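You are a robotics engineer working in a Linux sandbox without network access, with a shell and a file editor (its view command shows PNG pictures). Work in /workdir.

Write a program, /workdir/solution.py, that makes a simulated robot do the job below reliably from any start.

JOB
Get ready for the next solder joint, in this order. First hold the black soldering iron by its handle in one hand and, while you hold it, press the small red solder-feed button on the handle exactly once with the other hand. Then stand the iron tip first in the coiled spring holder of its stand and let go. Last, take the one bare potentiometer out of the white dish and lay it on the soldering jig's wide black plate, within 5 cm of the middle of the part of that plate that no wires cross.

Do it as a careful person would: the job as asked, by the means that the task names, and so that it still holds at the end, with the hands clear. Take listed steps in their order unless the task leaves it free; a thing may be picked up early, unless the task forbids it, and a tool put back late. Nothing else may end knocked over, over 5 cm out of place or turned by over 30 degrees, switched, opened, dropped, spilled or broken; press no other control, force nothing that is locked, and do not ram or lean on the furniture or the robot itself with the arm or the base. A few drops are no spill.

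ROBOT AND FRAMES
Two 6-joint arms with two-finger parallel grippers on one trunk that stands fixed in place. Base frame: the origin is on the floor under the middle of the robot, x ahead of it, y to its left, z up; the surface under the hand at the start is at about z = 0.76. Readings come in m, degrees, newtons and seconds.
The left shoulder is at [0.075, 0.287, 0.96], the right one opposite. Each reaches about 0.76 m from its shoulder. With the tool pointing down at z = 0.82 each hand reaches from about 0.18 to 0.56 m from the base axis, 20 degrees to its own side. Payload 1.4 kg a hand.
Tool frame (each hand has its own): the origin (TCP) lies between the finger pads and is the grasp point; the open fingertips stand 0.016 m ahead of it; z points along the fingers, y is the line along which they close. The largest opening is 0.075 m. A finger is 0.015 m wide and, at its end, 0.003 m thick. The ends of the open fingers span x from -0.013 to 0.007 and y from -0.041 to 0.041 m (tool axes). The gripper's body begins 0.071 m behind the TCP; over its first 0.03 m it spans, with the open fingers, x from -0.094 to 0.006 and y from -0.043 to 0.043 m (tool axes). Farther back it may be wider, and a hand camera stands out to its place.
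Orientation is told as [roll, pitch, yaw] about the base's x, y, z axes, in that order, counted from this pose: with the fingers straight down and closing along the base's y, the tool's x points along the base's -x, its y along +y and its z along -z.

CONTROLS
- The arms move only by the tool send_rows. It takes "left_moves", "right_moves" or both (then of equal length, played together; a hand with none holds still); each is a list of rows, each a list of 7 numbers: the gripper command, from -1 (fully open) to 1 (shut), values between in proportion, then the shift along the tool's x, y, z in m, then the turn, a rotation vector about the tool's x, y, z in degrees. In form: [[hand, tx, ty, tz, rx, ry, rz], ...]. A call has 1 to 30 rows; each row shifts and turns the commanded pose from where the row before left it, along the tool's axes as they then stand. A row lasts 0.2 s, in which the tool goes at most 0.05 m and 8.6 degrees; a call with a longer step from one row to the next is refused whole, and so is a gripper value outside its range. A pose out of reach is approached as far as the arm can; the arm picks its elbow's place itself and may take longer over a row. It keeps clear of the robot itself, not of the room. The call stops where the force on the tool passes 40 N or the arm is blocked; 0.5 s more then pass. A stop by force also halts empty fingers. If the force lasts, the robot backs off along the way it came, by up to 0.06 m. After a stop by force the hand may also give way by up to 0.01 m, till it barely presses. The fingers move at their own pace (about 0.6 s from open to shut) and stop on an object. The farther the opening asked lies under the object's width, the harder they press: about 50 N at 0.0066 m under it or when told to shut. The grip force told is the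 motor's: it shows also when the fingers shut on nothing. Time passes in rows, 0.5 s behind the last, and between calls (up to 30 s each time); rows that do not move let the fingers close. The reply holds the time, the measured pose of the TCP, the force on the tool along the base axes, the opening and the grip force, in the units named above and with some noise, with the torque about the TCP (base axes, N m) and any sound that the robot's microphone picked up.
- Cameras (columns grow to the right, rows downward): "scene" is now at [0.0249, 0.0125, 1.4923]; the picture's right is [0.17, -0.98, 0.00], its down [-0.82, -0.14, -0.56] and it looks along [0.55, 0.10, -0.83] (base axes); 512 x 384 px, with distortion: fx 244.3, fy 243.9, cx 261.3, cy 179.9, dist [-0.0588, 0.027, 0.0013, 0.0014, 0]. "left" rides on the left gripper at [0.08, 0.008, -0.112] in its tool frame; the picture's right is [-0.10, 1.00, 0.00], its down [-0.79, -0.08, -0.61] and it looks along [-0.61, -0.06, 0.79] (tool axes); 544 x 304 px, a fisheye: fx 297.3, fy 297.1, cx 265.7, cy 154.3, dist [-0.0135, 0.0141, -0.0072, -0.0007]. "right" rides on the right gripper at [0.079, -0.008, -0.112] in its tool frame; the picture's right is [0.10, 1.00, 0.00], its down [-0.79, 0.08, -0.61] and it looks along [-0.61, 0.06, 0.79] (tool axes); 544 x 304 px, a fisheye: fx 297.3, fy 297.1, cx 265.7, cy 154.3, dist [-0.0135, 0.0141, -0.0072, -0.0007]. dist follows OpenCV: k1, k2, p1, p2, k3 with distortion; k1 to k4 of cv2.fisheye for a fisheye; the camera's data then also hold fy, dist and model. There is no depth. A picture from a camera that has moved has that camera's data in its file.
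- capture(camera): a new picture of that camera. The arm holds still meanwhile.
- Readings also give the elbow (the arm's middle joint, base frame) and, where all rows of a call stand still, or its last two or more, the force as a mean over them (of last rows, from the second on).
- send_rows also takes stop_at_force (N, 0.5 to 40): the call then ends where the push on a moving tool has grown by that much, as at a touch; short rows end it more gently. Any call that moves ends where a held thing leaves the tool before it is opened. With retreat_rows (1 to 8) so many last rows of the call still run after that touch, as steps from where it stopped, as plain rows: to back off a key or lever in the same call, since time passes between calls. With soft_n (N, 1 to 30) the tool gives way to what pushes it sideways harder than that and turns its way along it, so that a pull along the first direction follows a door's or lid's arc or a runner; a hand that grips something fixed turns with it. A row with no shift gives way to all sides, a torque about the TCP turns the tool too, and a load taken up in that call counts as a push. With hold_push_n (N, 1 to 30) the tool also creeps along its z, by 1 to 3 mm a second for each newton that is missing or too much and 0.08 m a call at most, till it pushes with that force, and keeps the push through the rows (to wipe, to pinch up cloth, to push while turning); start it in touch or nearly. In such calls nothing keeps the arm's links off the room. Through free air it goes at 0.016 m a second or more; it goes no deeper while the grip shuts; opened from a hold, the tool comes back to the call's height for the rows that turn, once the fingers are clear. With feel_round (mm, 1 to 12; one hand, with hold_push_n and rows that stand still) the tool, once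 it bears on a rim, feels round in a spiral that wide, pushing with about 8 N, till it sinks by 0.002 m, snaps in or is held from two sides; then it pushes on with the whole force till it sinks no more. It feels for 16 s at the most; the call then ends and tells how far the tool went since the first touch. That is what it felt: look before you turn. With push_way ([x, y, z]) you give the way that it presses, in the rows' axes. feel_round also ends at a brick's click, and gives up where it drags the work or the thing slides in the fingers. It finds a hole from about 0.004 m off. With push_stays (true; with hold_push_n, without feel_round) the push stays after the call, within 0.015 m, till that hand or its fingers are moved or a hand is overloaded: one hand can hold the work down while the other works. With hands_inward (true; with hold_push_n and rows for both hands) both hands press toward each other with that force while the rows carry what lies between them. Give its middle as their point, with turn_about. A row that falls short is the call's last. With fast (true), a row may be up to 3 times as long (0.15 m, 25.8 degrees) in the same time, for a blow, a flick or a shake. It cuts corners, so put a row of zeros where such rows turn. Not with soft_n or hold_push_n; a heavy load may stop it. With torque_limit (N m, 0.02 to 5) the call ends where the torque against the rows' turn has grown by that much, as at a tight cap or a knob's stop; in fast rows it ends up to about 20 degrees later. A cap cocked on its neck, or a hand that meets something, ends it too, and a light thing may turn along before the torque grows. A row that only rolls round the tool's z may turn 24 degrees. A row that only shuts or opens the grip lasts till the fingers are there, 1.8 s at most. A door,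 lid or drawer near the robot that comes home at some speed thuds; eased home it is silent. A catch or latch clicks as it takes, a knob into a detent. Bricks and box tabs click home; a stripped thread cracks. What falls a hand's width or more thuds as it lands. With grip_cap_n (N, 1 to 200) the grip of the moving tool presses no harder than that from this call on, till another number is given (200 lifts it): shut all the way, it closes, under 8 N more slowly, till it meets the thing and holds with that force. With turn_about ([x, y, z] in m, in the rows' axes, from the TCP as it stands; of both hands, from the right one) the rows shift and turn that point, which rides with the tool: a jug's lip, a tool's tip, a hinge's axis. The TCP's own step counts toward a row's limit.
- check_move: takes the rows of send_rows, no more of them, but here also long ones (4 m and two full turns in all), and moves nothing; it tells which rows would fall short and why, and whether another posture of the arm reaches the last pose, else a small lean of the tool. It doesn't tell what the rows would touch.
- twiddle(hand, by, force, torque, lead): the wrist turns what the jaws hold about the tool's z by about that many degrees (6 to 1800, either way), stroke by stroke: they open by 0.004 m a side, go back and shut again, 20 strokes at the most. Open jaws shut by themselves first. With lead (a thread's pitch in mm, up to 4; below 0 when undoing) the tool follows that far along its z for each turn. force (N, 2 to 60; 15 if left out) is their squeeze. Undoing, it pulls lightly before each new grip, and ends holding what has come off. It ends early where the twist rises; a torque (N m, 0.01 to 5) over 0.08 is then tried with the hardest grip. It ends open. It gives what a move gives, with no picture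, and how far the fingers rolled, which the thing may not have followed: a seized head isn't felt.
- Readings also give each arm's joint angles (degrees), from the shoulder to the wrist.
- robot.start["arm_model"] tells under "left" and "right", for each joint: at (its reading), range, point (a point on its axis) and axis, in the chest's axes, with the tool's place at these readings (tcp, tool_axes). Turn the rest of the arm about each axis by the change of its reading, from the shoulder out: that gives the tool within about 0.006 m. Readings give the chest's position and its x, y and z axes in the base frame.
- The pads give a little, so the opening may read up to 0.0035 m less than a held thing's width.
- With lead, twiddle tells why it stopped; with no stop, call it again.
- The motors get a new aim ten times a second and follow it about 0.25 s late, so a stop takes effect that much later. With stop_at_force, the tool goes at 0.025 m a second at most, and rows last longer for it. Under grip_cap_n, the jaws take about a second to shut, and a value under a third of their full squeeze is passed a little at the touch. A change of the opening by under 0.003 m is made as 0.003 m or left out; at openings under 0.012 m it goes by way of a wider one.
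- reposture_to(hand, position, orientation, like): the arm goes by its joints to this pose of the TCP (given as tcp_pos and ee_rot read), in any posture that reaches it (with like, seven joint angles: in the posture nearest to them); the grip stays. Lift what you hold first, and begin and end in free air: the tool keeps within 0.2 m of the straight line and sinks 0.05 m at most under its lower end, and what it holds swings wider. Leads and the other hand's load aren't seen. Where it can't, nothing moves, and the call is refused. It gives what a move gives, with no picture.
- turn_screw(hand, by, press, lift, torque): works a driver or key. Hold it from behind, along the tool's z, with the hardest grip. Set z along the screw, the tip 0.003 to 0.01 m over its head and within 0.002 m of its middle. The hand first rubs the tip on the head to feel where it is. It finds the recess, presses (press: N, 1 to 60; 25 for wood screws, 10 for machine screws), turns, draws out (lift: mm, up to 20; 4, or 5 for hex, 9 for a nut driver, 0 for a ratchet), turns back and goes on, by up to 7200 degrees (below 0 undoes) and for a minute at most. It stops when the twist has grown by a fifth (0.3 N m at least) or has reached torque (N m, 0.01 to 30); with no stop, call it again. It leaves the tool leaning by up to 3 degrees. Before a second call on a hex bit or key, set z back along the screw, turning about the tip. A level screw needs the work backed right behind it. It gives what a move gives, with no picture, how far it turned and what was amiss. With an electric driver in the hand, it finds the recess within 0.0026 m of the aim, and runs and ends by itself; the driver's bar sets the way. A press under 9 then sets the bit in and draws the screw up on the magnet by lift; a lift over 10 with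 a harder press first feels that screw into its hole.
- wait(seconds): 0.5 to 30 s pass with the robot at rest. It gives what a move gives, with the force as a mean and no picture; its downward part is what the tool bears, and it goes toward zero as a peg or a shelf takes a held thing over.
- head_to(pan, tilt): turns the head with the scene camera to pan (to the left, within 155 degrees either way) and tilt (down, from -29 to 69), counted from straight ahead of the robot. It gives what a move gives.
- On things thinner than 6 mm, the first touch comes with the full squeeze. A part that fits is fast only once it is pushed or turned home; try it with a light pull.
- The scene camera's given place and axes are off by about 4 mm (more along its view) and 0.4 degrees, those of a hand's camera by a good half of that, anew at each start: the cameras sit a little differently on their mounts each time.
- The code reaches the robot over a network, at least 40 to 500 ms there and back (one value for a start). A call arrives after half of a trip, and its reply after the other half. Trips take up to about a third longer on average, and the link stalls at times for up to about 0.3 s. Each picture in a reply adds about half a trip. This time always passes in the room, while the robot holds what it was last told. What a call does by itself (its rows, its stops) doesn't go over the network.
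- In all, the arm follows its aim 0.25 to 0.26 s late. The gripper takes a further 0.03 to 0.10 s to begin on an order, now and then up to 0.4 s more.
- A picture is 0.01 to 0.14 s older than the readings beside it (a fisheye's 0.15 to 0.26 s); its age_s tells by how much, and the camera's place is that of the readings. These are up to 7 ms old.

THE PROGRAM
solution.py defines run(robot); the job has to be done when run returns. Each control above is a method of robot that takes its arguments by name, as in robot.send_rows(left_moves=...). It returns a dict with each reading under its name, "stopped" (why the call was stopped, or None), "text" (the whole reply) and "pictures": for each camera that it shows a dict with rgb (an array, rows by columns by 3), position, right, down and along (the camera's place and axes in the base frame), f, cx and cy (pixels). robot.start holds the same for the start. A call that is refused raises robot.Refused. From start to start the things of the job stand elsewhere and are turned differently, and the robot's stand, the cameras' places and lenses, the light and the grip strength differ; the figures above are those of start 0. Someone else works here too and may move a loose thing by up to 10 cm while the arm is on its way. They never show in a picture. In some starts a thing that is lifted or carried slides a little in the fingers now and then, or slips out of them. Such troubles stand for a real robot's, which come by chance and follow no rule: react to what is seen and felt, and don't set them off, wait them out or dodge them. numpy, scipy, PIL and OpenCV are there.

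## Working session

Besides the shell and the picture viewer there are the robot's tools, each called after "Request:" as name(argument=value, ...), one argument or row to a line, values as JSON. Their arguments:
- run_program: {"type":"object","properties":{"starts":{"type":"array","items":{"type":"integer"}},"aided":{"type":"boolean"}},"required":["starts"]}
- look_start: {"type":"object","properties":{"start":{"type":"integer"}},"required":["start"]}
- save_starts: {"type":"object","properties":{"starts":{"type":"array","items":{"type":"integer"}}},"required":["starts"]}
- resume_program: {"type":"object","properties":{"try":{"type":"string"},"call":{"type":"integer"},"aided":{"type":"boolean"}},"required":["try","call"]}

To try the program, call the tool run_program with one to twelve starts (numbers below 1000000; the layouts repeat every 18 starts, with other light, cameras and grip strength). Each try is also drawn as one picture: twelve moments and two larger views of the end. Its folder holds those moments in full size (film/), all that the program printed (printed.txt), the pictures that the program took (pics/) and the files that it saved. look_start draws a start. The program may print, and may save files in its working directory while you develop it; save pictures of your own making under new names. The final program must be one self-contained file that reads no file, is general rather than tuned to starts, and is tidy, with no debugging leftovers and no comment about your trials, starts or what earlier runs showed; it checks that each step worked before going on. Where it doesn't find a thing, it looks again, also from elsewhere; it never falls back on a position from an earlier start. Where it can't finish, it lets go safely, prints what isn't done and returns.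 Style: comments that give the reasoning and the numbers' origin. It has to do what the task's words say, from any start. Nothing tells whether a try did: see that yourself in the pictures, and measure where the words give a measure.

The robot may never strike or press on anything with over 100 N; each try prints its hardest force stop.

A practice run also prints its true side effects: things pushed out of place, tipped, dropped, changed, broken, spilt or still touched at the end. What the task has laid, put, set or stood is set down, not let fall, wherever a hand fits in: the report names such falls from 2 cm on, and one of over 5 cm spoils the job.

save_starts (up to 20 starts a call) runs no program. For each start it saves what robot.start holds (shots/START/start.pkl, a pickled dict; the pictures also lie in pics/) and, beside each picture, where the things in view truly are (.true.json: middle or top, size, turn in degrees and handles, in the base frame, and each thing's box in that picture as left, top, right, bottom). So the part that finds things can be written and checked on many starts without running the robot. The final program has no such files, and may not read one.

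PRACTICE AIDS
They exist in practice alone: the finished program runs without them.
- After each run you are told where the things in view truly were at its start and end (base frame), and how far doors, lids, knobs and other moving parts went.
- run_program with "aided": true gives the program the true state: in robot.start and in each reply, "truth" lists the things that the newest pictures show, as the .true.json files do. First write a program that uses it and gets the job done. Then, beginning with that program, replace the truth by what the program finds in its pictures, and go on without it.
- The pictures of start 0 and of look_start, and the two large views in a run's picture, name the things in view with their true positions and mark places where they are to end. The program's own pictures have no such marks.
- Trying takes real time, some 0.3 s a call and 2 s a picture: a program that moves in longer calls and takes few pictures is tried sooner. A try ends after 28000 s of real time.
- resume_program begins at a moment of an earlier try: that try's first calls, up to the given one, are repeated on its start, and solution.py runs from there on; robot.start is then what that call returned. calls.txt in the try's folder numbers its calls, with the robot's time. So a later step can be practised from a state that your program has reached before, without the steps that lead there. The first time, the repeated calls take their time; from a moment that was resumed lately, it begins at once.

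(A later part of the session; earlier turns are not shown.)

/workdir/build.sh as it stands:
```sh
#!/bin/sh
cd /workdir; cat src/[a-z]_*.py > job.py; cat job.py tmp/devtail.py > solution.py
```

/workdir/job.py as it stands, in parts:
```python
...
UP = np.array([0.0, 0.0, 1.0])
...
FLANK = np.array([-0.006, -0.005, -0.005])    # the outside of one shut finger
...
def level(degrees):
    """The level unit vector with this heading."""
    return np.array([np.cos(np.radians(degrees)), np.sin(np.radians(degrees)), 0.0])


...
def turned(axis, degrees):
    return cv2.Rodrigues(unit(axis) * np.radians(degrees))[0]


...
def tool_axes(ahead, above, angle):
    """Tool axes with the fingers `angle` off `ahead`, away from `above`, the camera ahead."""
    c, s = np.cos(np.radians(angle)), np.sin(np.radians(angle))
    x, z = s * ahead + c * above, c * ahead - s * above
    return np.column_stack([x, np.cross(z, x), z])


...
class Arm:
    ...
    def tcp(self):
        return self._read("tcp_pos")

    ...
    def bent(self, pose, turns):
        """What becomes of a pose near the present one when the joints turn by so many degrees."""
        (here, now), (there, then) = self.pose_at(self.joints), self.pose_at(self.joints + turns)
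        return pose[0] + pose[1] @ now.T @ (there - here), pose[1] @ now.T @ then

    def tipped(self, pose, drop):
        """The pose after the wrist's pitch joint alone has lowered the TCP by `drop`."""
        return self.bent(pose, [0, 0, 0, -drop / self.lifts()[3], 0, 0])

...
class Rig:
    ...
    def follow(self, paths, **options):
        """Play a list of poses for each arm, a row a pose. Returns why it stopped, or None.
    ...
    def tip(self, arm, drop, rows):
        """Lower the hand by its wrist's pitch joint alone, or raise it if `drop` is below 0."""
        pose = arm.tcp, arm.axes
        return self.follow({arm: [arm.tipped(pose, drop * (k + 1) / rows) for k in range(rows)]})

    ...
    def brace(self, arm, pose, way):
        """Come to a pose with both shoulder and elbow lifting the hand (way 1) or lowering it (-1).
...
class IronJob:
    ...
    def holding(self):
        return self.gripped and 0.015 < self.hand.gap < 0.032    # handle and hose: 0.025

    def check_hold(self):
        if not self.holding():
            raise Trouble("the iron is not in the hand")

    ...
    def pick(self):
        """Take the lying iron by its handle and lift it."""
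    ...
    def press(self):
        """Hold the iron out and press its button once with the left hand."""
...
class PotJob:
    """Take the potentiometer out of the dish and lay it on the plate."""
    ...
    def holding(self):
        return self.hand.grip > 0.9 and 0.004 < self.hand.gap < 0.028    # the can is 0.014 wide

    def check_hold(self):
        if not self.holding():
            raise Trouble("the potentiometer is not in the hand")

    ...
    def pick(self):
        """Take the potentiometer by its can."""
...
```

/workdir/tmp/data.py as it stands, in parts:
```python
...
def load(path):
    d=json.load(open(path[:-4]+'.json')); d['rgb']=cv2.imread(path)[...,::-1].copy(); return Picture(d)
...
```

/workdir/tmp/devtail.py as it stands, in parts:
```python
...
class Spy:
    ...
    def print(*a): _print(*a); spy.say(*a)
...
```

```bash
cd /workdir; cat > tmp/jl.py <<'E'
import re,glob,numpy as np
np.set_printoptions(linewidth=200,precision=1,suppress=True)
for s in (114,132,96,168,120):
    t=open(f'runs/041_start{s}/dev.txt').read().splitlines()
    k=0
    for a,b in zip(t,t[1:]):
        if '] S ' in a and (re.search(r'clicks [2-9]',a) or (' 0 clicks' in a and 'G1' in a)):
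            J=np.array(eval(b.split('] J ')[1]))
            print(s,a.split('] S ')[1][:150])
            for n,r in zip('L1 L2 L3 L4 L5 L6 R1 R2 R3 R4 R5 R6'.split(),J):
                if np.ptp(r)>0.15: print('   ',n,' '.join(f'{v:4.1f}' for v in r[-11:]))
E
python3 tmp/jl.py; grep -E "in hand|hover \[|braced" runs/041_start{114,132,96,168,150}/dev.txt runs/040_start78/dev.txt runs/036_start60/dev.txt | cut -c1-190
```

```text
114 G1 dip 12 0 clicks 1 max 2 drop 35 -0.0 -0.0 -0.0 -0.0 0.0 0.1 0.3 0.6 0.7 0.7 1.4* 1.6 1.8 1.8 2.0 2.0 | right [ 0.1 -0.2 -0.1]
    L2  0.2  0.2  0.2  0.2  0.2  0.2  0.3  0.3  0.3  0.3  0.3
    L3  0.2  0.2  0.1  0.0  0.0  0.0 -0.2 -0.3 -0.2 -0.6 -0.7
    L4  6.2  6.3  6.6  6.8  6.8  7.2  7.6  7.9  7.9  8.8  9.0
    L5  0.0  0.0  0.0  0.0  0.0 -0.1 -0.1 -0.1 -0.1 -0.2 -0.2
    L6 -0.3 -0.4 -0.3 -0.4 -0.4 -0.6 -0.6 -0.6 -0.6 -0.5 -0.7
114 G0 dip 17 0 clicks 3 max 2 drop 36 -0.0 -0.0 -0.0 -0.0 -0.0 0.5 0.5 0.4 0.3 0.6 0.8 1.7*** 1.6 1.7 2.0 2.0 2.0 | right [-0.1  0.  -0.1]
    L1 -0.3 -0.3 -0.3 -0.2 -0.3 -0.3 -0.3 -0.3 -0.2 -0.3 -0.3
    L2  0.1  0.1  0.1  0.1  0.2  0.1  0.1  0.1  0.1  0.1  0.1
    L3  0.6  0.3  0.3  0.3  0.1 -0.1 -0.1 -0.1 -0.1 -0.3 -0.3
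    L4  6.0  6.6  6.5  6.7  7.3  8.1  8.2  8.3  8.4  8.9  9.1
    L5 -0.7 -0.6 -0.6 -0.6 -0.6 -0.6 -0.7 -0.7 -0.7 -0.7 -0.8
    L6 -0.4 -0.4 -0.5 -0.5 -0.5 -0.4 -0.4 -0.4 -0.6 -0.5 -0.6
114 G0 dip 17 2 clicks 4 max 2 drop 32 -0.0 -0.0 -0.0 -0.0 -0.0 0.0 0.7 0.7 0.7 0.6 1.5**** 1.5 1.9 1.8 1.8 2.0 | right [-0.8  0.  -0.2]
    L3  0.3  0.3  0.2  0.0  0.0 -0.3 -0.3 -0.4 -0.4 -0.5 -0.6
    L4  5.2  5.5  5.7  6.2  6.2  7.3  7.3  7.7  7.7  8.0  8.5
    L5  0.1  0.1  0.1  0.1  0.1  0.1  0.1  0.1  0.1  0.1 -0.1
    L6  0.0  0.0  0.0  0.0 -0.2 -0.3 -0.1 -0.2 -0.2 -0.3 -0.4
    R4  0.0  0.0  0.0  0.0  0.0  0.0  0.0  0.1  0.1  0.1  0.2
132 G0 dip 17 3 clicks 4 max 2 drop 35 -0.0 -0.0 -0.0 -0.0 -0.0 -0.0 -0.0 0.4 0.3 0.6 0.6 1.8**** 1.7 1.7 1.6 1.7 2.0 | right [-1.4  0.2 -0.7]
    L2  0.1  0.1  0.1  0.1  0.1  0.1  0.1  0.1  0.1 -0.1 -0.2
    L3  0.6  0.5  0.5  0.2  0.2  0.1  0.0  0.0  0.0  0.0  0.0
    L4  5.8  6.0  6.0  6.9  6.9  7.7  8.0  8.1  8.1  8.8  9.0
    L5 -0.1 -0.1 -0.1 -0.1 -0.1 -0.2 -0.2 -0.2 -0.2 -0.5 -0.7
    L6 -0.5 -0.5 -0.5 -0.4 -0.5 -0.8 -0.7 -0.8 -0.8 -0.7 -0.9
    R4  0.0  0.0  0.0  0.0  0.0  0.0  0.0  0.0  0.0  0.1  0.2
132 G1 dip 12 0 clicks 1 max 1.7 drop 32 -0.0 -0.0 -0.0 -0.0 -0.0 0.0 0.1 0.3 0.9 1.7* 1.7 1.7 1.7 1.7 1.7 | right [-0.1 -0.1 -0.2]
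    L3  0.1  0.1  0.0  0.0 -0.2 -0.2 -0.4 -0.6 -0.6 -0.7 -0.8
    L4  5.2  5.6  5.6  5.7  6.5  6.8  7.2  7.8  7.8  8.1  8.4
    L5  0.0  0.0  0.0 -0.1  0.0 -0.2 -0.1 -0.1 -0.1 -0.1 -0.1
    L6 -0.4 -0.3 -0.3 -0.4 -0.4 -0.4 -0.3 -0.3 -0.3 -0.4 -0.5
96 G0 dip 17 1 clicks 4 max 1.9 drop 36 -0.0 -0.0 -0.0 -0.0 -0.0 -0.0 -0.0 1.0 0.9 0.9 0.8 0.7 1.7**** 1.5 1.6 1.7 1.9 1.8 | right [-0.9 -0.2 -0.2]
    L3  0.3  0.3  0.3  0.2  0.0 -0.2 -0.5 -0.5 -0.7 -0.9 -0.8
    L4  6.6  6.7  6.8  7.1  7.4  8.3  9.0  9.2  9.7 10.1 10.1
    L5  0.0  0.0  0.0  0.0  0.1  0.0  0.0  0.0  0.0  0.0  0.0
    L6  0.1  0.2  0.1  0.0  0.0  0.1 -0.1 -0.1 -0.1  0.0 -0.1
96 G1 dip 12 0 clicks 1 max 1.9 drop 36 -0.0 -0.0 -0.0 -0.0 -0.0 -0.0 -0.0 0.1 0.1 0.2 0.0 0.0 1.2* 1.5 1.5 1.6 1.8 1.9 | right [0.1 0.  0. ]
    L3 -0.1 -0.1 -0.2 -0.5 -0.5 -0.5 -1.0 -1.0 -1.1 -1.1 -1.2
    L4  7.5  7.6  7.7  8.4  8.3  8.8  9.9  9.9 10.3 10.5 10.7
    L5 -0.2 -0.2 -0.2 -0.1 -0.1 -0.3 -0.2 -0.2 -0.2 -0.2 -0.2
    L6 -0.2 -0.2 -0.2 -0.2 -0.2 -0.3 -0.2 -0.2 -0.2 -0.2 -0.3
168 G0 dip 17 2 clicks 2 max 2 drop 31 -0.0 -0.0 -0.0 -0.0 -0.0 -0.0 -0.0 0.1 0.2 0.3 0.5 1.6** 1.3 1.6 1.6 1.8 2.0 | right [-0.6  0.1  0. ]
    L1 -0.1  0.0 -0.1 -0.1 -0.1 -0.1 -0.1 -0.1 -0.1 -0.1 -0.1
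    L3  0.2  0.2  0.2  0.1  0.1  0.0  0.0 -0.3 -0.4 -0.5 -0.5
    L4  4.9  5.3  5.4  5.7  5.8  6.5  6.5  7.2  7.6  7.9  8.1
    L5  0.0  0.0 -0.1 -0.1 -0.1  0.0  0.0 -0.1 -0.1 -0.1 -0.2
    L6 -0.1  0.0 -0.1 -0.2 -0.4 -0.1 -0.4 -0.4 -0.4 -0.4 -0.5
168 G1 dip 13 0 clicks 1 max 1.9 drop 33 -0.0 -0.0 -0.0 -0.0 -0.0 -0.0 -0.0 0.5 0.4 0.4 0.5 1.5* 1.3 1.5 1.8 1.7 1.9 | right [-0.1 -0.1 -0.2]
    L3  0.2  0.2  0.2  0.2  0.1 -0.4 -0.4 -0.5 -0.7 -0.7 -0.8
    L4  5.4  6.0  6.0  6.0  6.4  7.7  7.7  7.9  8.5  8.6  8.9
    L6 -0.2  0.1  0.0  0.0  0.0  0.2  0.1  0.2  0.1  0.2  0.1
120 G1 dip 12 0 clicks 1 max 2 drop 32 -0.0 -0.0 -0.0 -0.0 -0.0 0.0 0.4 0.4 0.4 1.3* 1.4 1.6 1.7 2.0 2.0 | right [-0.1 -0.6 -0.3]
    L3  0.7  0.7  0.7  0.6  0.7  0.5  0.5  0.4  0.4  0.0 -0.1
    L4  5.4  5.5  5.8  5.8  5.8  6.4  6.5  6.7  6.9  7.9  8.2
    L5 -0.3 -0.3 -0.3 -0.3 -0.3 -0.4 -0.5 -0.5 -0.5 -0.5 -0.5
    L6 -0.1 -0.1 -0.1 -0.1 -0.1 -0.3 -0.3 -0.4 -0.5 -0.3 -0.6
    R5  0.0  0.0  0.0  0.0  0.0  0.0  0.0  0.0  0.0  0.1  0.2
runs/041_start114/dev.txt:[c39 p9 t39.8] in hand [0.046  0.0024 0.001 ] button [ 0.3612 -0.2029  0.9206]
runs/041_start114/dev.txt:[c52 p15 t55.9] hover [ 1.5153 -1.2636 30.0161] share 1
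runs/041_start114/dev.txt:[c60 p19 t61.0] hover [ 1.0476  1.9079 19.961 ] share 0.06014
runs/041_start114/dev.txt:[c68 p23 t66.6] hover [ 1.4298  0.8063 29.0405] share 1
runs/041_start114/dev.txt:[c171 p26 t201.3] in hand [0.0458 0.0018 0.001 ] button [ 0.36   -0.206   0.9187]
runs/041_start114/dev.txt:[c184 p32 t211.6] hover [ 0.5722 -1.9633 31.1895] share 0.9506
runs/041_start114/dev.txt:[c192 p36 t217.0] hover [ 0.4545  0.6232 23.7104] share 0.1086
runs/041_start114/dev.txt:[c200 p40 t222.6] hover [-0.229   0.2945 29.0971] share 0.9549
runs/041_start132/dev.txt:[c39 p9 t38.3] in hand [0.0463 0.0018 0.001 ] button [ 0.3618 -0.2044  0.9204]
runs/041_start132/dev.txt:[c52 p15 t53.6] hover [ 0.9605 -2.3705 31.8351] share 0.8088
runs/041_start132/dev.txt:[c153 p18 t181.6] in hand [0.0465 0.0012 0.0011] button [ 0.3593 -0.2061  0.9173]
runs/041_start132/dev.txt:[c166 p24 t191.2] hover [ 1.3681 -2.9319 34.4833] share 0.6119
runs/041_start96/dev.txt:[c38 p9 t43.4] in hand [0.0458 0.003  0.001 ] button [ 0.362  -0.2039  0.921 ]
runs/041_start96/dev.txt:[c51 p15 t61.2] hover [ 1.5406 -0.6549 28.2018] share 1
runs/041_start96/dev.txt:[c59 p19 t67.9] hover [ 0.8447  1.3409 28.0355] share 0.2404
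runs/041_start96/dev.txt:[c174 p22 t233.3] in hand [0.0459 0.0025 0.001 ] button [ 0.3617 -0.2068  0.9181]
runs/041_start96/dev.txt:[c186 p28 t244.3] hover [ 0.9743 -1.6312 30.6444] share 1
runs/041_start96/dev.txt:[c194 p32 t250.9] hover [ 0.2199  1.9271 19.7894] share 0.1174
runs/041_start96/dev.txt:[c202 p36 t257.9] hover [ 0.5524  1.3592 29.6624] share 1
runs/041_start168/dev.txt:[c37 p9 t47.1] in hand [0.0462 0.0043 0.001 ] button [ 0.3642 -0.2039  0.9209]
runs/041_start168/dev.txt:[c50 p15 t66.4] hover [ 1.5505 -0.412  29.4669] share 1
runs/041_start168/dev.txt:[c58 p19 t73.6] hover [ 1.8427  1.4448 18.8487] share 0.1028
runs/041_start168/dev.txt:[c66 p23 t81.4] hover [ 1.461   1.1908 33.5636] share 1
runs/041_start168/dev.txt:[c171 p26 t246.1] in hand [0.0463 0.004  0.0011] button [ 0.3649 -0.2066  0.9199]
runs/041_start168/dev.txt:[c183 p32 t258.9] hover [ 0.1474 -0.3993 30.234 ] share 1
runs/041_start168/dev.txt:[c191 p36 t266.4] hover [ 0.7946  1.036  24.895 ] share 0.193
runs/041_start150/dev.txt:[c40 p9 t46.8] in hand [0.0463 0.0029 0.0011] button [ 0.3611 -0.2033  0.919 ]
runs/041_start150/dev.txt:[c52 p15 t63.7] hover [ 0.4684 -0.6881 30.2034] share 0.9841
runs/041_start150/dev.txt:[c60 p19 t70.4] hover [ 0.3665  0.8816 18.5988] share 0.05202
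runs/041_start150/dev.txt:[c68 p23 t77.3] hover [ 0.3994  1.0704 33.9545] share 1
runs/041_start150/dev.txt:[c175 p26 t233.6] in hand [0.0462 0.003  0.001 ] button [ 0.3621 -0.206   0.9184]
runs/041_start150/dev.txt:[c188 p32 t245.8] hover [ 1.0748 -0.8073 28.1375] share 1
runs/041_start150/dev.txt:[c196 p36 t252.7] hover [ 1.5958  1.8574 25.352 ] share 0.1778
runs/040_start78/dev.txt:[c39 p9 t47.5] in hand [0.047  0.0056 0.0012] button [ 0.3663 -0.2039  0.921 ]
runs/040_start78/dev.txt:[c51 p15 t64.7] hover [ 1.6896  0.4892 29.1423] share 0.5006
runs/040_start78/dev.txt:[c55 p15 t71.2] braced [-0.0284  0.331  -0.9944] [ 73.4  41.7  92.8 -28.1 129.1 -75.4] [ -4.5   3.9 118.5  55.9  79.2  95.9]
runs/036_start60/dev.txt:[c36 p9 t47.6] in hand [0.0471 0.002  0.0012] button [ 0.3596 -0.2768  0.919 ]
runs/036_start60/dev.txt:[c50 p15 t70.1] hover [ 0.5625 -1.0471 28.5895] share 0.5943
```

```bash
cd /workdir; cat > tmp/lab2.py <<'E'

# ---- press lab
class Lab(IronJob):
    done=0
    def stand(self): pass
    def attempt(self):
        if not self.holding(): self.pick()
        if self.done<9: self.press()
    def _withdraw_left(self):
        if self.done<13: IronJob0._withdraw_left(self)
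    def _stroke(self, button, axes0):
        rig, presser, holder = self.rig, self.rig.left, self.hand
        rel=(button-holder.tcp)@holder.axes
        def tb(): return ([t for t in rig.reading.get('truth',[]) if t['name']=='solder feed button'] or [None])[0]
        def trav(): t=tb(); return round(t['now']*1000,1) if t else -1
        rig.robot.capture(camera='right')
        rng=np.random.default_rng(int(abs(button[0]*1e7+button[1]*1e8)))
        F=np.array([rng.permutation(np.tile([-1,0,1],4)) for _ in range(4)]).T
        side=level(148); lat=np.cross(side,UP)
        first=True
        while self.done<13:
            k=self.done; self.done+=1
            f=F[k-1] if k else np.zeros(4,int)
            if not first: rig.follow({holder:[holder.bent((holder.tcp, holder.axes), [0, 0, 0, 0, nod, 0]) for nod in (2.5, 2.5, 0.8, 0)]})
            first=False
            dip=np.degrees(np.arcsin(-axes0[2,2]))+5*f[0]
            way = -side * np.cos(np.radians(dip)) - UP * np.sin(np.radians(dip))
            axes=turned(way,8.0*f[1])@tool_axes(way,lat,0) if f[1] else tool_axes(way,lat,0)
            at=holder.tcp+holder.axes@rel+0.005*UP-0.004*f[2]*side+0.004*f[3]*lat
            touch=at-axes@FLANK,axes
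            c0=rig.clicks
            rig.brace(presser, presser.tipped(touch, -0.016), -1); self.check_hold()
            top=presser.tcp[2]; drop=top-touch[0][2]-(0.005 if k==0 else 0.002); j0=presser.joints; r0=holder.tcp; k0=holder.joints
            rig.tip(presser,drop,10); tr=[trav()]; js=[]; cl=[rig.clicks-c0]; cs=[]
            further=5
            for _ in range(22):
                further-=rig.clicks>c0
                rig.tip(presser,0.0015,3); drop+=0.0015
                tr.append(trav()); cl.append(rig.clicks-c0); js.append(np.r_[presser.joints-j0,holder.joints-k0].round(1))
                t=tb(); cs.append(np.r_[t['centre'],t['axis']].round(4).tolist() if t else None)
                if not further: break
            r1=holder.tcp
            rig.tip(presser,-drop-0.005,5)
            log('S',k,'F',*f,'dip %.0f'%dip,'clicks',rig.clicks-c0,'max',max(tr),'drop',round(drop*1000),' '.join(f"{t}{'*'*(cl[i]-(cl[i-1] if i else 0))}" for i,t in enumerate(tr)),'| right',((r1-r0)*1000).round(1))
            log('J',np.array(js).T.tolist()); log('C',cs)
IronJob0=IronJob; IronJob=Lab
PotJob.attempt=lambda self: None
E
./build.sh; cat job.py tmp/lab2.py tmp/devtail.py > solution.py; python3 -m py_compile solution.py; python3 - <<'E'
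import pickle
L=pickle.load(open('/workdir/runs/041_start114/log.pkl','rb'))
for e in L[-3:]:
    print([t for t in e['truth'] if t['name']=='solder feed button'])
E
```

```text
[{'name': 'solder feed button', 'centre': [0.51, -0.222, 0.926], 'handles': [[0.509, -0.223, 0.926]], 'moves': 'slides', 'axis': [0.85, 0.53, -0.01], 'now': -0.0, 'shut_open': [0.0, 0.002]}]
[{'name': 'solder feed button', 'centre': [0.509, -0.218, 0.899], 'handles': [[0.507, -0.219, 0.899]], 'moves': 'slides', 'axis': [0.84, 0.54, 0.0], 'now': -0.0, 'shut_open': [0.0, 0.002]}]
[{'name': 'solder feed button', 'centre': [0.519, -0.21, 0.889], 'handles': [[0.517, -0.21, 0.889]], 'moves': 'slides', 'axis': [0.95, -0.17, -0.24], 'now': -0.0, 'shut_open': [0.0, 0.002]}]
```

Request:
run_program(
  starts=[222,240,258,276,294,312,330,348,366,384,219,237],
  aided=true,
)

```text
start 222: the program ran to its end; ended at 544 s after 359 calls; force stops 0; side effects: iron is still touched; picture: runs/044_start222/film.png
truly, at the start (base frame, m): soldering iron middle [0.297, -0.317, 0.771], turned 70.0 degrees; solder feed button middle [0.3, -0.318, 0.782], slid to -0.0 (shut 0.0, open 0.002); spring holder top [0.514, -0.216, 0.777], turned -90.0 degrees; jig-held potentiometer middle [0.47, 0.186, 0.773], turned -90.0 degrees; black jig plate top [0.33, -0.005, 0.779], turned -95.0 degrees; jig-held potentiometer middle [0.295, -0.052, 0.772], turned -95.0 degrees; lead plug middle [0.327, 0.056, 0.763], turned to -0.1 degrees (shut 0.0, open 100.0); jig-held potentiometer middle [0.311, -0.054, 0.772], turned -95.0 degrees; jig-held potentiometer middle [0.326, -0.055, 0.772], turned -95.0 degrees; potentiometer shaft middle [0.294, -0.064, 0.77], turned to 150.0 degrees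 (shut 0.0, open 300.0); potentiometer shaft middle [0.31, -0.066, 0.77], turned to 150.0 degrees (shut 0.0, open 300.0); jig-held potentiometer middle [0.342, -0.056, 0.772], turned -95.0 degrees; soldering jig middle [0.369, -0.054, 0.77], turned -95.0 degrees; lead wire middle [0.402, 0.029, 0.78], turned to -0.0 degrees (shut 0.0, open 100.0); jig-held potentiometer middle [0.357, -0.058, 0.772], turned -95.0 degrees; lead wire middle [0.32, 0.12, 0.762], turned to 0.0 degrees (shut 0.0, open 100.0)
truly, at the end (base frame, m): soldering iron middle [0.355, -0.202, 0.902], turned 80.0 degrees; solder feed button middle [0.359, -0.202, 0.913], slid to -0.0 (shut 0.0, open 0.002); spring holder top [0.514, -0.216, 0.777], turned -90.0 degrees; black jig plate top [0.33, -0.005, 0.779], turned -95.0 degrees; short paper sheet middle [0.337, -0.258, 0.76], its own corners [[0.261, -0.176, 0.76], [0.247, -0.316, 0.76], [0.411, -0.334, 0.76], [0.429, -0.206, 0.76]], 100% lying open; pen cap middle [0.407, -0.252, 0.763], turned 94.0 degrees; packing tape roll middle [0.463, -0.324, 0.797], turned -90.0 degrees; lower paper sheet middle [0.378, -0.145, 0.76], its own corners [[0.276, -0.038, 0.76], [0.255, -0.228, 0.761], [0.48, -0.254, 0.76], [0.5, -0.061, 0.76]], 100% lying open; circuit board middle [0.467, -0.314, 0.761], turned -97.0 degrees; tip sponge middle [0.486, -0.167, 0.769]; iron stand middle [0.513, -0.195, 0.804], turned -132.0 degrees; potentiometer shaft middle [0.372, -0.071, 0.77], turned to 150.0 degrees (shut 0.0, open 300.0); potentiometer shaft middle [0.387, -0.073, 0.77], turned to 150.0 degrees (shut 0.0, open 300.0); potentiometer shaft middle [0.356, -0.07, 0.77], turned to 150.0 degrees (shut 0.0, open 300.0); potentiometer shaft middle [0.403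, -0.073, 0.771], turned to 150.0 degrees (shut 0.0, open 300.0); potentiometer shaft middle [0.341, -0.069, 0.77], turned to 150.0 degrees (shut 0.0, open 300.0)
truly, parts that move: solder feed button slides from 0 (shut) to 2 (open) mm: -0 at the start, -0 to 2 on the way, -0 at the end; lead plug turns from 0 (shut) to 100 (open) degrees: -0.1 at the start, -0.1 to -0.1 on the way, -0.1 at the end; potentiometer shaft turns from 0 (shut) to 300 (open) degrees: 150 at the start, 150 to 150 on the way, 150 at the end; potentiometer shaft turns from 0 (shut) to 300 (open) degrees: 150 at the start, 150 to 150 on the way, 150 at the end; lead wire turns from 0 (shut) to 100 (open) degrees: -0 at the start, -0 to -0 on the way, -0 at the end; lead wire turns from 0 (shut) to 100 (open) degrees: 0 at the start, 0 to 0 on the way, 0 at the end; lead plug turns from 0 (shut) to 100 (open) degrees: -0 at the start, -0 to -0 on the way, -0 at the end; lead plug turns from 0 (shut) to 100 (open) degrees: -0 at the start, -0 to -0 on the way, -0 at the end
Not done: one press of the feed button. Of 12 clicks heard, 0 came under the left hand.

start 240: the program ran to its end; ended at 491 s after 351 calls; force stops 0; side effects: iron is still touched; picture: runs/044_start240/film.png
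truly, at the start (base frame, m): soldering iron middle [0.297, -0.317, 0.771], turned 70.0 degrees; solder feed button middle [0.3, -0.318, 0.782], slid to -0.0 (shut 0.0, open 0.002); spring holder top [0.514, -0.216, 0.777], turned -90.0 degrees; jig-held potentiometer middle [0.47, 0.186, 0.773], turned -90.0 degrees; black jig plate top [0.33, -0.005, 0.779], turned -95.0 degrees; jig-held potentiometer middle [0.295, -0.052, 0.772], turned -95.0 degrees; lead plug middle [0.327, 0.056, 0.763], turned to -0.1 degrees (shut 0.0, open 100.0); jig-held potentiometer middle [0.311, -0.054, 0.772], turned -95.0 degrees; short paper sheet middle [0.337, -0.258, 0.76], its own corners [[0.261, -0.176, 0.76], [0.247, -0.316, 0.761], [0.411, -0.334, 0.76], [0.429, -0.206, 0.76]], 100% lying open; jig-held potentiometer middle [0.326, -0.055, 0.772], turned -95.0 degrees; potentiometer shaft middle [0.294, -0.064, 0.77], turned to 150.0 degrees (shut 0.0, open 300.0); lead wire middle [0.324, 0.08, 0.762], turned to 0.0 degrees (shut 0.0, open 100.0); potentiometer shaft middle [0.31, -0.066, 0.77], turned to 150.0 degrees (shut 0.0, open 300.0); jig-held potentiometer middle [0.342, -0.056, 0.772], turned -95.0 degrees; potentiometer shaft middle [0.325, -0.067, 0.77], turned to 150.0 degrees (shut 0.0, open 300.0); soldering jig middle [0.369, -0.054, 0.77], turned -95.0 degrees
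truly, at the end (base frame, m): soldering iron middle [0.358, -0.2, 0.905], turned 79.0 degrees; solder feed button middle [0.362, -0.2, 0.917], slid to -0.0 (shut 0.0, open 0.002); spring holder top [0.514, -0.216, 0.777], turned -90.0 degrees; black jig plate top [0.33, -0.005, 0.779], turned -95.0 degrees; short paper sheet middle [0.337, -0.258, 0.76], its own corners [[0.261, -0.176, 0.76], [0.247, -0.316, 0.76], [0.411, -0.334, 0.76], [0.429, -0.206, 0.76]], 100% lying open; pen cap middle [0.407, -0.252, 0.763], turned 94.0 degrees; packing tape roll middle [0.463, -0.324, 0.797], turned -90.0 degrees; lower paper sheet middle [0.378, -0.145, 0.76], its own corners [[0.276, -0.038, 0.76], [0.255, -0.228, 0.761], [0.48, -0.254, 0.76], [0.5, -0.061, 0.76]], 100% lying open; circuit board middle [0.467, -0.314, 0.761], turned -97.0 degrees; tip sponge middle [0.486, -0.167, 0.769]; potentiometer shaft middle [0.387, -0.073, 0.77], turned to 150.0 degrees (shut 0.0, open 300.0); potentiometer shaft middle [0.372, -0.071, 0.77], turned to 150.0 degrees (shut 0.0, open 300.0); iron stand middle [0.513, -0.195, 0.804], turned -132.0 degrees; potentiometer shaft middle [0.403, -0.073, 0.771], turned to 150.0 degrees (shut 0.0, open 300.0); potentiometer shaft middle [0.356, -0.07, 0.77], turned to 150.0 degrees (shut 0.0, open 300.0); potentiometer shaft middle [0.419, -0.075, 0.771], turned to 150.0 degrees (shut 0.0, open 300.0)
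truly, parts that move: solder feed button slides from 0 (shut) to 2 (open) mm: -0 at the start, -0 to 2 on the way, -0 at the end; lead plug turns from 0 (shut) to 100 (open) degrees: -0.1 at the start, -0.1 to -0.1 on the way, -0.1 at the end; potentiometer shaft turns from 0 (shut) to 300 (open) degrees: 150 at the start, 150 to 150 on the way, 150 at the end; lead wire turns from 0 (shut) to 100 (open) degrees: 0 at the start, 0 to 0 on the way, 0 at the end; potentiometer shaft turns from 0 (shut) to 300 (open) degrees: 150 at the start, 150 to 150 on the way, 150 at the end; potentiometer shaft turns from 0 (shut) to 300 (open) degrees: 150 at the start, 150 to 150 on the way, 150 at the end; lead plug turns from 0 (shut) to 100 (open) degrees: -0 at the start, -0 to -0 on the way, -0 at the end; lead plug turns from 0 (shut) to 100 (open) degrees: -0 at the start, -0 to -0 on the way, -0 at the end
Not done: one press of the feed button. Of 12 clicks heard, 0 came under the left hand.

start 258: the program ran to its end; ended at 464 s after 366 calls; force stops 0; side effects: iron is still touched; picture: runs/044_start258/film.png
truly, at the start (base frame, m): soldering iron middle [0.297, -0.317, 0.771], turned 70.0 degrees; solder feed button middle [0.3, -0.318, 0.782], slid to -0.0 (shut 0.0, open 0.002); spring holder top [0.514, -0.216, 0.777], turned -90.0 degrees; jig-held potentiometer middle [0.47, 0.186, 0.773], turned -90.0 degrees; black jig plate top [0.33, -0.005, 0.779], turned -95.0 degrees; jig-held potentiometer middle [0.295, -0.052, 0.772], turned -95.0 degrees; jig-held potentiometer middle [0.311, -0.053, 0.772], turned -95.0 degrees; potentiometer shaft middle [0.294, -0.064, 0.77], turned to 150.0 degrees (shut 0.0, open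 300.0); jig-held potentiometer middle [0.326, -0.055, 0.772], turned -95.0 degrees; potentiometer shaft middle [0.31, -0.066, 0.77], turned to 150.0 degrees (shut 0.0, open 300.0); lead plug middle [0.327, 0.056, 0.763], turned to -0.1 degrees (shut 0.0, open 100.0); jig-held potentiometer middle [0.342, -0.056, 0.772], turned -95.0 degrees; jig-held potentiometer middle [0.357, -0.058, 0.772], turned -95.0 degrees; soldering jig middle [0.369, -0.054, 0.77], turned -95.0 degrees; lead wire middle [0.402, 0.029, 0.78], turned to -0.0 degrees (shut 0.0, open 100.0); jig-held potentiometer middle [0.373, -0.059, 0.772], turned -95.0 degrees
truly, at the end (base frame, m): soldering iron middle [0.357, -0.204, 0.905], turned 79.0 degrees; solder feed button middle [0.361, -0.204, 0.916], slid to -0.0 (shut 0.0, open 0.002); spring holder top [0.514, -0.216, 0.777], turned -90.0 degrees; black jig plate top [0.33, -0.005, 0.779], turned -95.0 degrees; short paper sheet middle [0.337, -0.258, 0.76], its own corners [[0.261, -0.176, 0.76], [0.247, -0.316, 0.76], [0.411, -0.334, 0.76], [0.429, -0.206, 0.76]], 100% lying open; pen cap middle [0.407, -0.252, 0.763], turned 94.0 degrees; packing tape roll middle [0.463, -0.323, 0.797], turned -90.0 degrees; lower paper sheet middle [0.378, -0.145, 0.76], its own corners [[0.276, -0.038, 0.76], [0.255, -0.228, 0.761], [0.481, -0.254, 0.76], [0.5, -0.061, 0.76]], 100% lying open; circuit board middle [0.467, -0.314, 0.761], turned -97.0 degrees; tip sponge middle [0.486, -0.167, 0.769]; iron stand middle [0.513, -0.195, 0.804], turned -132.0 degrees; potentiometer shaft middle [0.387, -0.073, 0.77], turned to 150.0 degrees (shut 0.0, open 300.0); potentiometer shaft middle [0.372, -0.071, 0.77], turned to 150.0 degrees (shut 0.0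, open 300.0); potentiometer shaft middle [0.403, -0.073, 0.771], turned to 150.0 degrees (shut 0.0, open 300.0); potentiometer shaft middle [0.356, -0.07, 0.77], turned to 150.0 degrees (shut 0.0, open 300.0); potentiometer shaft middle [0.419, -0.075, 0.771], turned to 150.0 degrees (shut 0.0, open 300.0)
truly, parts that move: solder feed button slides from 0 (shut) to 2 (open) mm: -0 at the start, -0 to 2 on the way, -0 at the end; potentiometer shaft turns from 0 (shut) to 300 (open) degrees: 150 at the start, 150 to 150 on the way, 150 at the end; potentiometer shaft turns from 0 (shut) to 300 (open) degrees: 150 at the start, 150 to 150 on the way, 150 at the end; lead plug turns from 0 (shut) to 100 (open) degrees: -0.1 at the start, -0.1 to -0 on the way, -0 at the end; lead wire turns from 0 (shut) to 100 (open) degrees: -0 at the start, -0 to -0 on the way, 0 at the end; lead plug turns from 0 (shut) to 100 (open) degrees: -0 at the start, -0 to -0 on the way, -0 at the end; lead plug turns from 0 (shut) to 100 (open) degrees: -0 at the start, -0 to -0 on the way, -0 at the end; lead wire turns from 0 (shut) to 100 (open) degrees: 0 at the start, 0 to 0 on the way, 0 at the end
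Not done: one press of the feed button. Of 10 clicks heard, 0 came under the left hand.

start 276: the program ran to its end; ended at 544 s after 380 calls; force stops 0; side effects: iron is still touched; picture: runs/044_start276/film.png
truly, at the start (base frame, m): soldering iron middle [0.297, -0.317, 0.771], turned 70.0 degrees; solder feed button middle [0.3, -0.318, 0.782], slid to -0.0 (shut 0.0, open 0.002); spring holder top [0.514, -0.216, 0.777], turned -90.0 degrees; jig-held potentiometer middle [0.47, 0.186, 0.773], turned -90.0 degrees; black jig plate top [0.33, -0.005, 0.779], turned -95.0 degrees; lead plug middle [0.327, 0.056, 0.763], turned to -0.1 degrees (shut 0.0, open 100.0); jig-held potentiometer middle [0.295, -0.052, 0.772], turned -95.0 degrees; jig-held potentiometer middle [0.311, -0.053, 0.772], turned -95.0 degrees; short paper sheet middle [0.337, -0.258, 0.76], its own corners [[0.261, -0.176, 0.76], [0.247, -0.316, 0.761], [0.411, -0.334, 0.76], [0.429, -0.206, 0.76]], 100% lying open; jig-held potentiometer middle [0.326, -0.055, 0.772], turned -95.0 degrees; potentiometer shaft middle [0.294, -0.064, 0.77], turned to 150.0 degrees (shut 0.0, open 300.0); potentiometer shaft middle [0.31, -0.066, 0.77], turned to 150.0 degrees (shut 0.0, open 300.0); jig-held potentiometer middle [0.342, -0.056, 0.772], turned -95.0 degrees; lead plug middle [0.407, 0.064, 0.777], turned to 0.0 degrees (shut 0.0, open 100.0); soldering jig middle [0.369, -0.054, 0.77], turned -95.0 degrees; potentiometer shaft middle [0.325, -0.067, 0.77], turned to 150.0 degrees (shut 0.0, open 300.0)
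truly, at the end (base frame, m): soldering iron middle [0.357, -0.207, 0.907], turned 79.0 degrees; solder feed button middle [0.361, -0.208, 0.919], slid to -0.0 (shut 0.0, open 0.002); spring holder top [0.514, -0.216, 0.777], turned -90.0 degrees; black jig plate top [0.33, -0.005, 0.779], turned -95.0 degrees; short paper sheet middle [0.337, -0.258, 0.76], its own corners [[0.261, -0.176, 0.76], [0.247, -0.316, 0.76], [0.411, -0.334, 0.76], [0.429, -0.206, 0.76]], 100% lying open; pen cap middle [0.407, -0.252, 0.763], turned 95.0 degrees; packing tape roll middle [0.463, -0.323, 0.797], turned -90.0 degrees; lower paper sheet middle [0.378, -0.145, 0.76], its own corners [[0.276, -0.038, 0.76], [0.255, -0.228, 0.761], [0.481, -0.254, 0.76], [0.5, -0.061, 0.76]], 100% lying open; circuit board middle [0.467, -0.314, 0.761], turned -97.0 degrees; tip sponge middle [0.486, -0.167, 0.769]; iron stand middle [0.513, -0.195, 0.804], turned -132.0 degrees; potentiometer shaft middle [0.372, -0.071, 0.77], turned to 150.0 degrees (shut 0.0, open 300.0); potentiometer shaft middle [0.388, -0.073, 0.77], turned to 150.0 degrees (shut 0.0, open 300.0); potentiometer shaft middle [0.356, -0.07, 0.77], turned to 150.0 degrees (shut 0.0, open 300.0); potentiometer shaft middle [0.403, -0.073, 0.771], turned to 150.0 degrees (shut 0.0, open 300.0); potentiometer shaft middle [0.341, -0.069, 0.77], turned to 150.0 degrees (shut 0.0, open 300.0)
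truly, parts that move: solder feed button slides from 0 (shut) to 2 (open) mm: -0 at the start, -0 to 2 on the way, -0 at the end; lead plug turns from 0 (shut) to 100 (open) degrees: -0.1 at the start, -0.1 to -0.1 on the way, -0.1 at the end; potentiometer shaft turns from 0 (shut) to 300 (open) degrees: 150 at the start, 150 to 150 on the way, 150 at the end; potentiometer shaft turns from 0 (shut) to 300 (open) degrees: 150 at the start, 150 to 150 on the way, 150 at the end; lead plug turns from 0 (shut) to 100 (open) degrees: 0 at the start, 0 to 0 on the way, 0 at the end; potentiometer shaft turns from 0 (shut) to 300 (open) degrees: 150 at the start, 150 to 150 on the way, 150 at the end; lead plug turns from 0 (shut) to 100 (open) degrees: -0 at the start, -0 to -0 on the way, -0 at the end; lead plug turns from 0 (shut) to 100 (open) degrees: -0 at the start, -0 to -0 on the way, -0 at the end
Not done: one press of the feed button. Of 18 clicks heard, 0 came under the left hand.

start 294: the program ran to its end; ended at 465 s after 374 calls; force stops 0; side effects: iron is still touched; picture: runs/044_start294/film.png
truly, at the start (base frame, m): soldering iron middle [0.297, -0.317, 0.771], turned 70.0 degrees; solder feed button middle [0.3, -0.318, 0.782], slid to -0.0 (shut 0.0, open 0.002); spring holder top [0.514, -0.216, 0.777], turned -90.0 degrees; jig-held potentiometer middle [0.47, 0.186, 0.773], turned -90.0 degrees; black jig plate top [0.33, -0.005, 0.779], turned -95.0 degrees; jig-held potentiometer middle [0.295, -0.052, 0.772], turned -95.0 degrees; jig-held potentiometer middle [0.311, -0.054, 0.772], turned -95.0 degrees; potentiometer shaft middle [0.294, -0.064, 0.77], turned to 150.0 degrees (shut 0.0, open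 300.0); jig-held potentiometer middle [0.326, -0.055, 0.772], turned -95.0 degrees; potentiometer shaft middle [0.31, -0.066, 0.77], turned to 150.0 degrees (shut 0.0, open 300.0); short paper sheet middle [0.337, -0.258, 0.76], its own corners [[0.261, -0.176, 0.76], [0.247, -0.316, 0.761], [0.411, -0.334, 0.76], [0.429, -0.206, 0.76]], 100% lying open; jig-held potentiometer middle [0.342, -0.056, 0.772], turned -95.0 degrees; potentiometer shaft middle [0.325, -0.067, 0.77], turned to 150.0 degrees (shut 0.0, open 300.0); lead plug middle [0.327, 0.056, 0.763], turned to -0.1 degrees (shut 0.0, open 100.0); potentiometer shaft middle [0.341, -0.069, 0.77], turned to 150.0 degrees (shut 0.0, open 300.0); jig-held potentiometer middle [0.357, -0.058, 0.772], turned -95.0 degrees
truly, at the end (base frame, m): soldering iron middle [0.358, -0.206, 0.902], turned 79.0 degrees; solder feed button middle [0.361, -0.207, 0.914], slid to -0.0 (shut 0.0, open 0.002); spring holder top [0.514, -0.216, 0.777], turned -90.0 degrees; short paper sheet middle [0.337, -0.258, 0.76], its own corners [[0.261, -0.176, 0.76], [0.247, -0.317, 0.76], [0.411, -0.334, 0.76], [0.429, -0.206, 0.76]], 100% lying open; pen cap middle [0.407, -0.252, 0.763], turned 95.0 degrees; packing tape roll middle [0.463, -0.324, 0.797], turned -90.0 degrees; lower paper sheet middle [0.378, -0.145, 0.76], its own corners [[0.276, -0.038, 0.76], [0.255, -0.228, 0.761], [0.48, -0.254, 0.76], [0.5, -0.061, 0.76]], 100% lying open; circuit board middle [0.467, -0.314, 0.761], turned -97.0 degrees; tip sponge middle [0.486, -0.167, 0.769]; iron stand middle [0.513, -0.195, 0.804], turned -132.0 degrees; potentiometer shaft middle [0.388, -0.073, 0.77], turned to 150.0 degrees (shut 0.0, open 300.0); potentiometer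 shaft middle [0.372, -0.071, 0.77], turned to 150.0 degrees (shut 0.0, open 300.0); potentiometer shaft middle [0.403, -0.074, 0.771], turned to 150.0 degrees (shut 0.0, open 300.0); potentiometer shaft middle [0.356, -0.07, 0.77], turned to 150.0 degrees (shut 0.0, open 300.0); potentiometer shaft middle [0.419, -0.075, 0.771], turned to 150.0 degrees (shut 0.0, open 300.0); potentiometer shaft middle [0.341, -0.069, 0.77], turned to 150.0 degrees (shut 0.0, open 300.0)
truly, parts that move: solder feed button slides from 0 (shut) to 2 (open) mm: -0 at the start, -0 to 2 on the way, -0 at the end; potentiometer shaft turns from 0 (shut) to 300 (open) degrees: 150 at the start, 150 to 150 on the way, 150 at the end; potentiometer shaft turns from 0 (shut) to 300 (open) degrees: 150 at the start, 150 to 150 on the way, 150 at the end; potentiometer shaft turns from 0 (shut) to 300 (open) degrees: 150 at the start, 150 to 150 on the way, 150 at the end; lead plug turns from 0 (shut) to 100 (open) degrees: -0.1 at the start, -0.1 to -0.1 on the way, -0.1 at the end; potentiometer shaft turns from 0 (shut) to 300 (open) degrees: 150 at the start, 150 to 150 on the way, 150 at the end; lead plug turns from 0 (shut) to 100 (open) degrees: -0 at the start, -0 to -0 on the way, -0 at the end; lead plug turns from 0 (shut) to 100 (open) degrees: -0 at the start, -0 to -0 on the way, -0 at the end
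Not done: one press of the feed button. Of 15 clicks heard, 0 came under the left hand.

start 312: the program ran to its end; ended at 483 s after 360 calls; force stops 0; side effects: iron is still touched; picture: runs/044_start312/film.png
truly, at the start (base frame, m): soldering iron middle [0.297, -0.317, 0.771], turned 70.0 degrees; solder feed button middle [0.3, -0.318, 0.782], slid to -0.0 (shut 0.0, open 0.002); spring holder top [0.514, -0.216, 0.777], turned -90.0 degrees; jig-held potentiometer middle [0.47, 0.186, 0.773], turned -90.0 degrees; black jig plate top [0.33, -0.005, 0.779], turned -95.0 degrees; lead plug middle [0.327, 0.056, 0.763], turned to -0.1 degrees (shut 0.0, open 100.0); jig-held potentiometer middle [0.295, -0.052, 0.772], turned -95.0 degrees; jig-held potentiometer middle [0.311, -0.054, 0.772], turned -95.0 degrees; jig-held potentiometer middle [0.326, -0.055, 0.772], turned -95.0 degrees; potentiometer shaft middle [0.294, -0.064, 0.77], turned to 150.0 degrees (shut 0.0, open 300.0); potentiometer shaft middle [0.31, -0.066, 0.77], turned to 150.0 degrees (shut 0.0, open 300.0); lead wire middle [0.402, 0.029, 0.78], turned to -0.0 degrees (shut 0.0, open 100.0); lead wire middle [0.32, 0.12, 0.762], turned to 0.0 degrees (shut 0.0, open 100.0); jig-held potentiometer middle [0.342, -0.056, 0.772], turned -95.0 degrees; soldering jig middle [0.369, -0.054, 0.77], turned -95.0 degrees; potentiometer shaft middle [0.325, -0.067, 0.77], turned to 150.0 degrees (shut 0.0, open 300.0)
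truly, at the end (base frame, m): soldering iron middle [0.354, -0.205, 0.903], turned 80.0 degrees; solder feed button middle [0.358, -0.205, 0.914], slid to -0.0 (shut 0.0, open 0.002); spring holder top [0.514, -0.216, 0.777], turned -90.0 degrees; black jig plate top [0.33, -0.005, 0.779], turned -95.0 degrees; short paper sheet middle [0.337, -0.258, 0.76], its own corners [[0.261, -0.176, 0.76], [0.247, -0.317, 0.76], [0.412, -0.334, 0.76], [0.43, -0.206, 0.76]], 100% lying open; pen cap middle [0.407, -0.252, 0.763], turned 95.0 degrees; packing tape roll middle [0.463, -0.324, 0.797], turned -90.0 degrees; lower paper sheet middle [0.378, -0.145, 0.76], its own corners [[0.276, -0.038, 0.76], [0.255, -0.228, 0.761], [0.48, -0.254, 0.76], [0.5, -0.061, 0.76]], 100% lying open; circuit board middle [0.467, -0.314, 0.761], turned -97.0 degrees; tip sponge middle [0.486, -0.167, 0.769]; iron stand middle [0.513, -0.195, 0.804], turned -132.0 degrees; potentiometer shaft middle [0.356, -0.07, 0.77], turned to 150.0 degrees (shut 0.0, open 300.0); potentiometer shaft middle [0.372, -0.071, 0.77], turned to 150.0 degrees (shut 0.0, open 300.0); potentiometer shaft middle [0.341, -0.069, 0.77], turned to 150.0 degrees (shut 0.0, open 300.0); potentiometer shaft middle [0.387, -0.073, 0.77], turned to 150.0 degrees (shut 0.0, open 300.0); potentiometer shaft middle [0.325, -0.067, 0.77], turned to 150.0 degrees (shut 0.0, open 300.0)
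truly, parts that move: solder feed button slides from 0 (shut) to 2 (open) mm: -0 at the start, -0 to 2 on the way, -0 at the end; lead plug turns from 0 (shut) to 100 (open) degrees: -0.1 at the start, -0.1 to -0.1 on the way, -0.1 at the end; potentiometer shaft turns from 0 (shut) to 300 (open) degrees: 150 at the start, 150 to 150 on the way, 150 at the end; potentiometer shaft turns from 0 (shut) to 300 (open) degrees: 150 at the start, 150 to 150 on the way, 150 at the end; lead wire turns from 0 (shut) to 100 (open) degrees: -0 at the start, -0 to -0 on the way, -0 at the end; lead wire turns from 0 (shut) to 100 (open) degrees: 0 at the start, 0 to 0 on the way, 0 at the end; potentiometer shaft turns from 0 (shut) to 300 (open) degrees: 150 at the start, 150 to 150 on the way, 150 at the end; lead plug turns from 0 (shut) to 100 (open) degrees: -0 at the start, -0 to -0 on the way, -0 at the end
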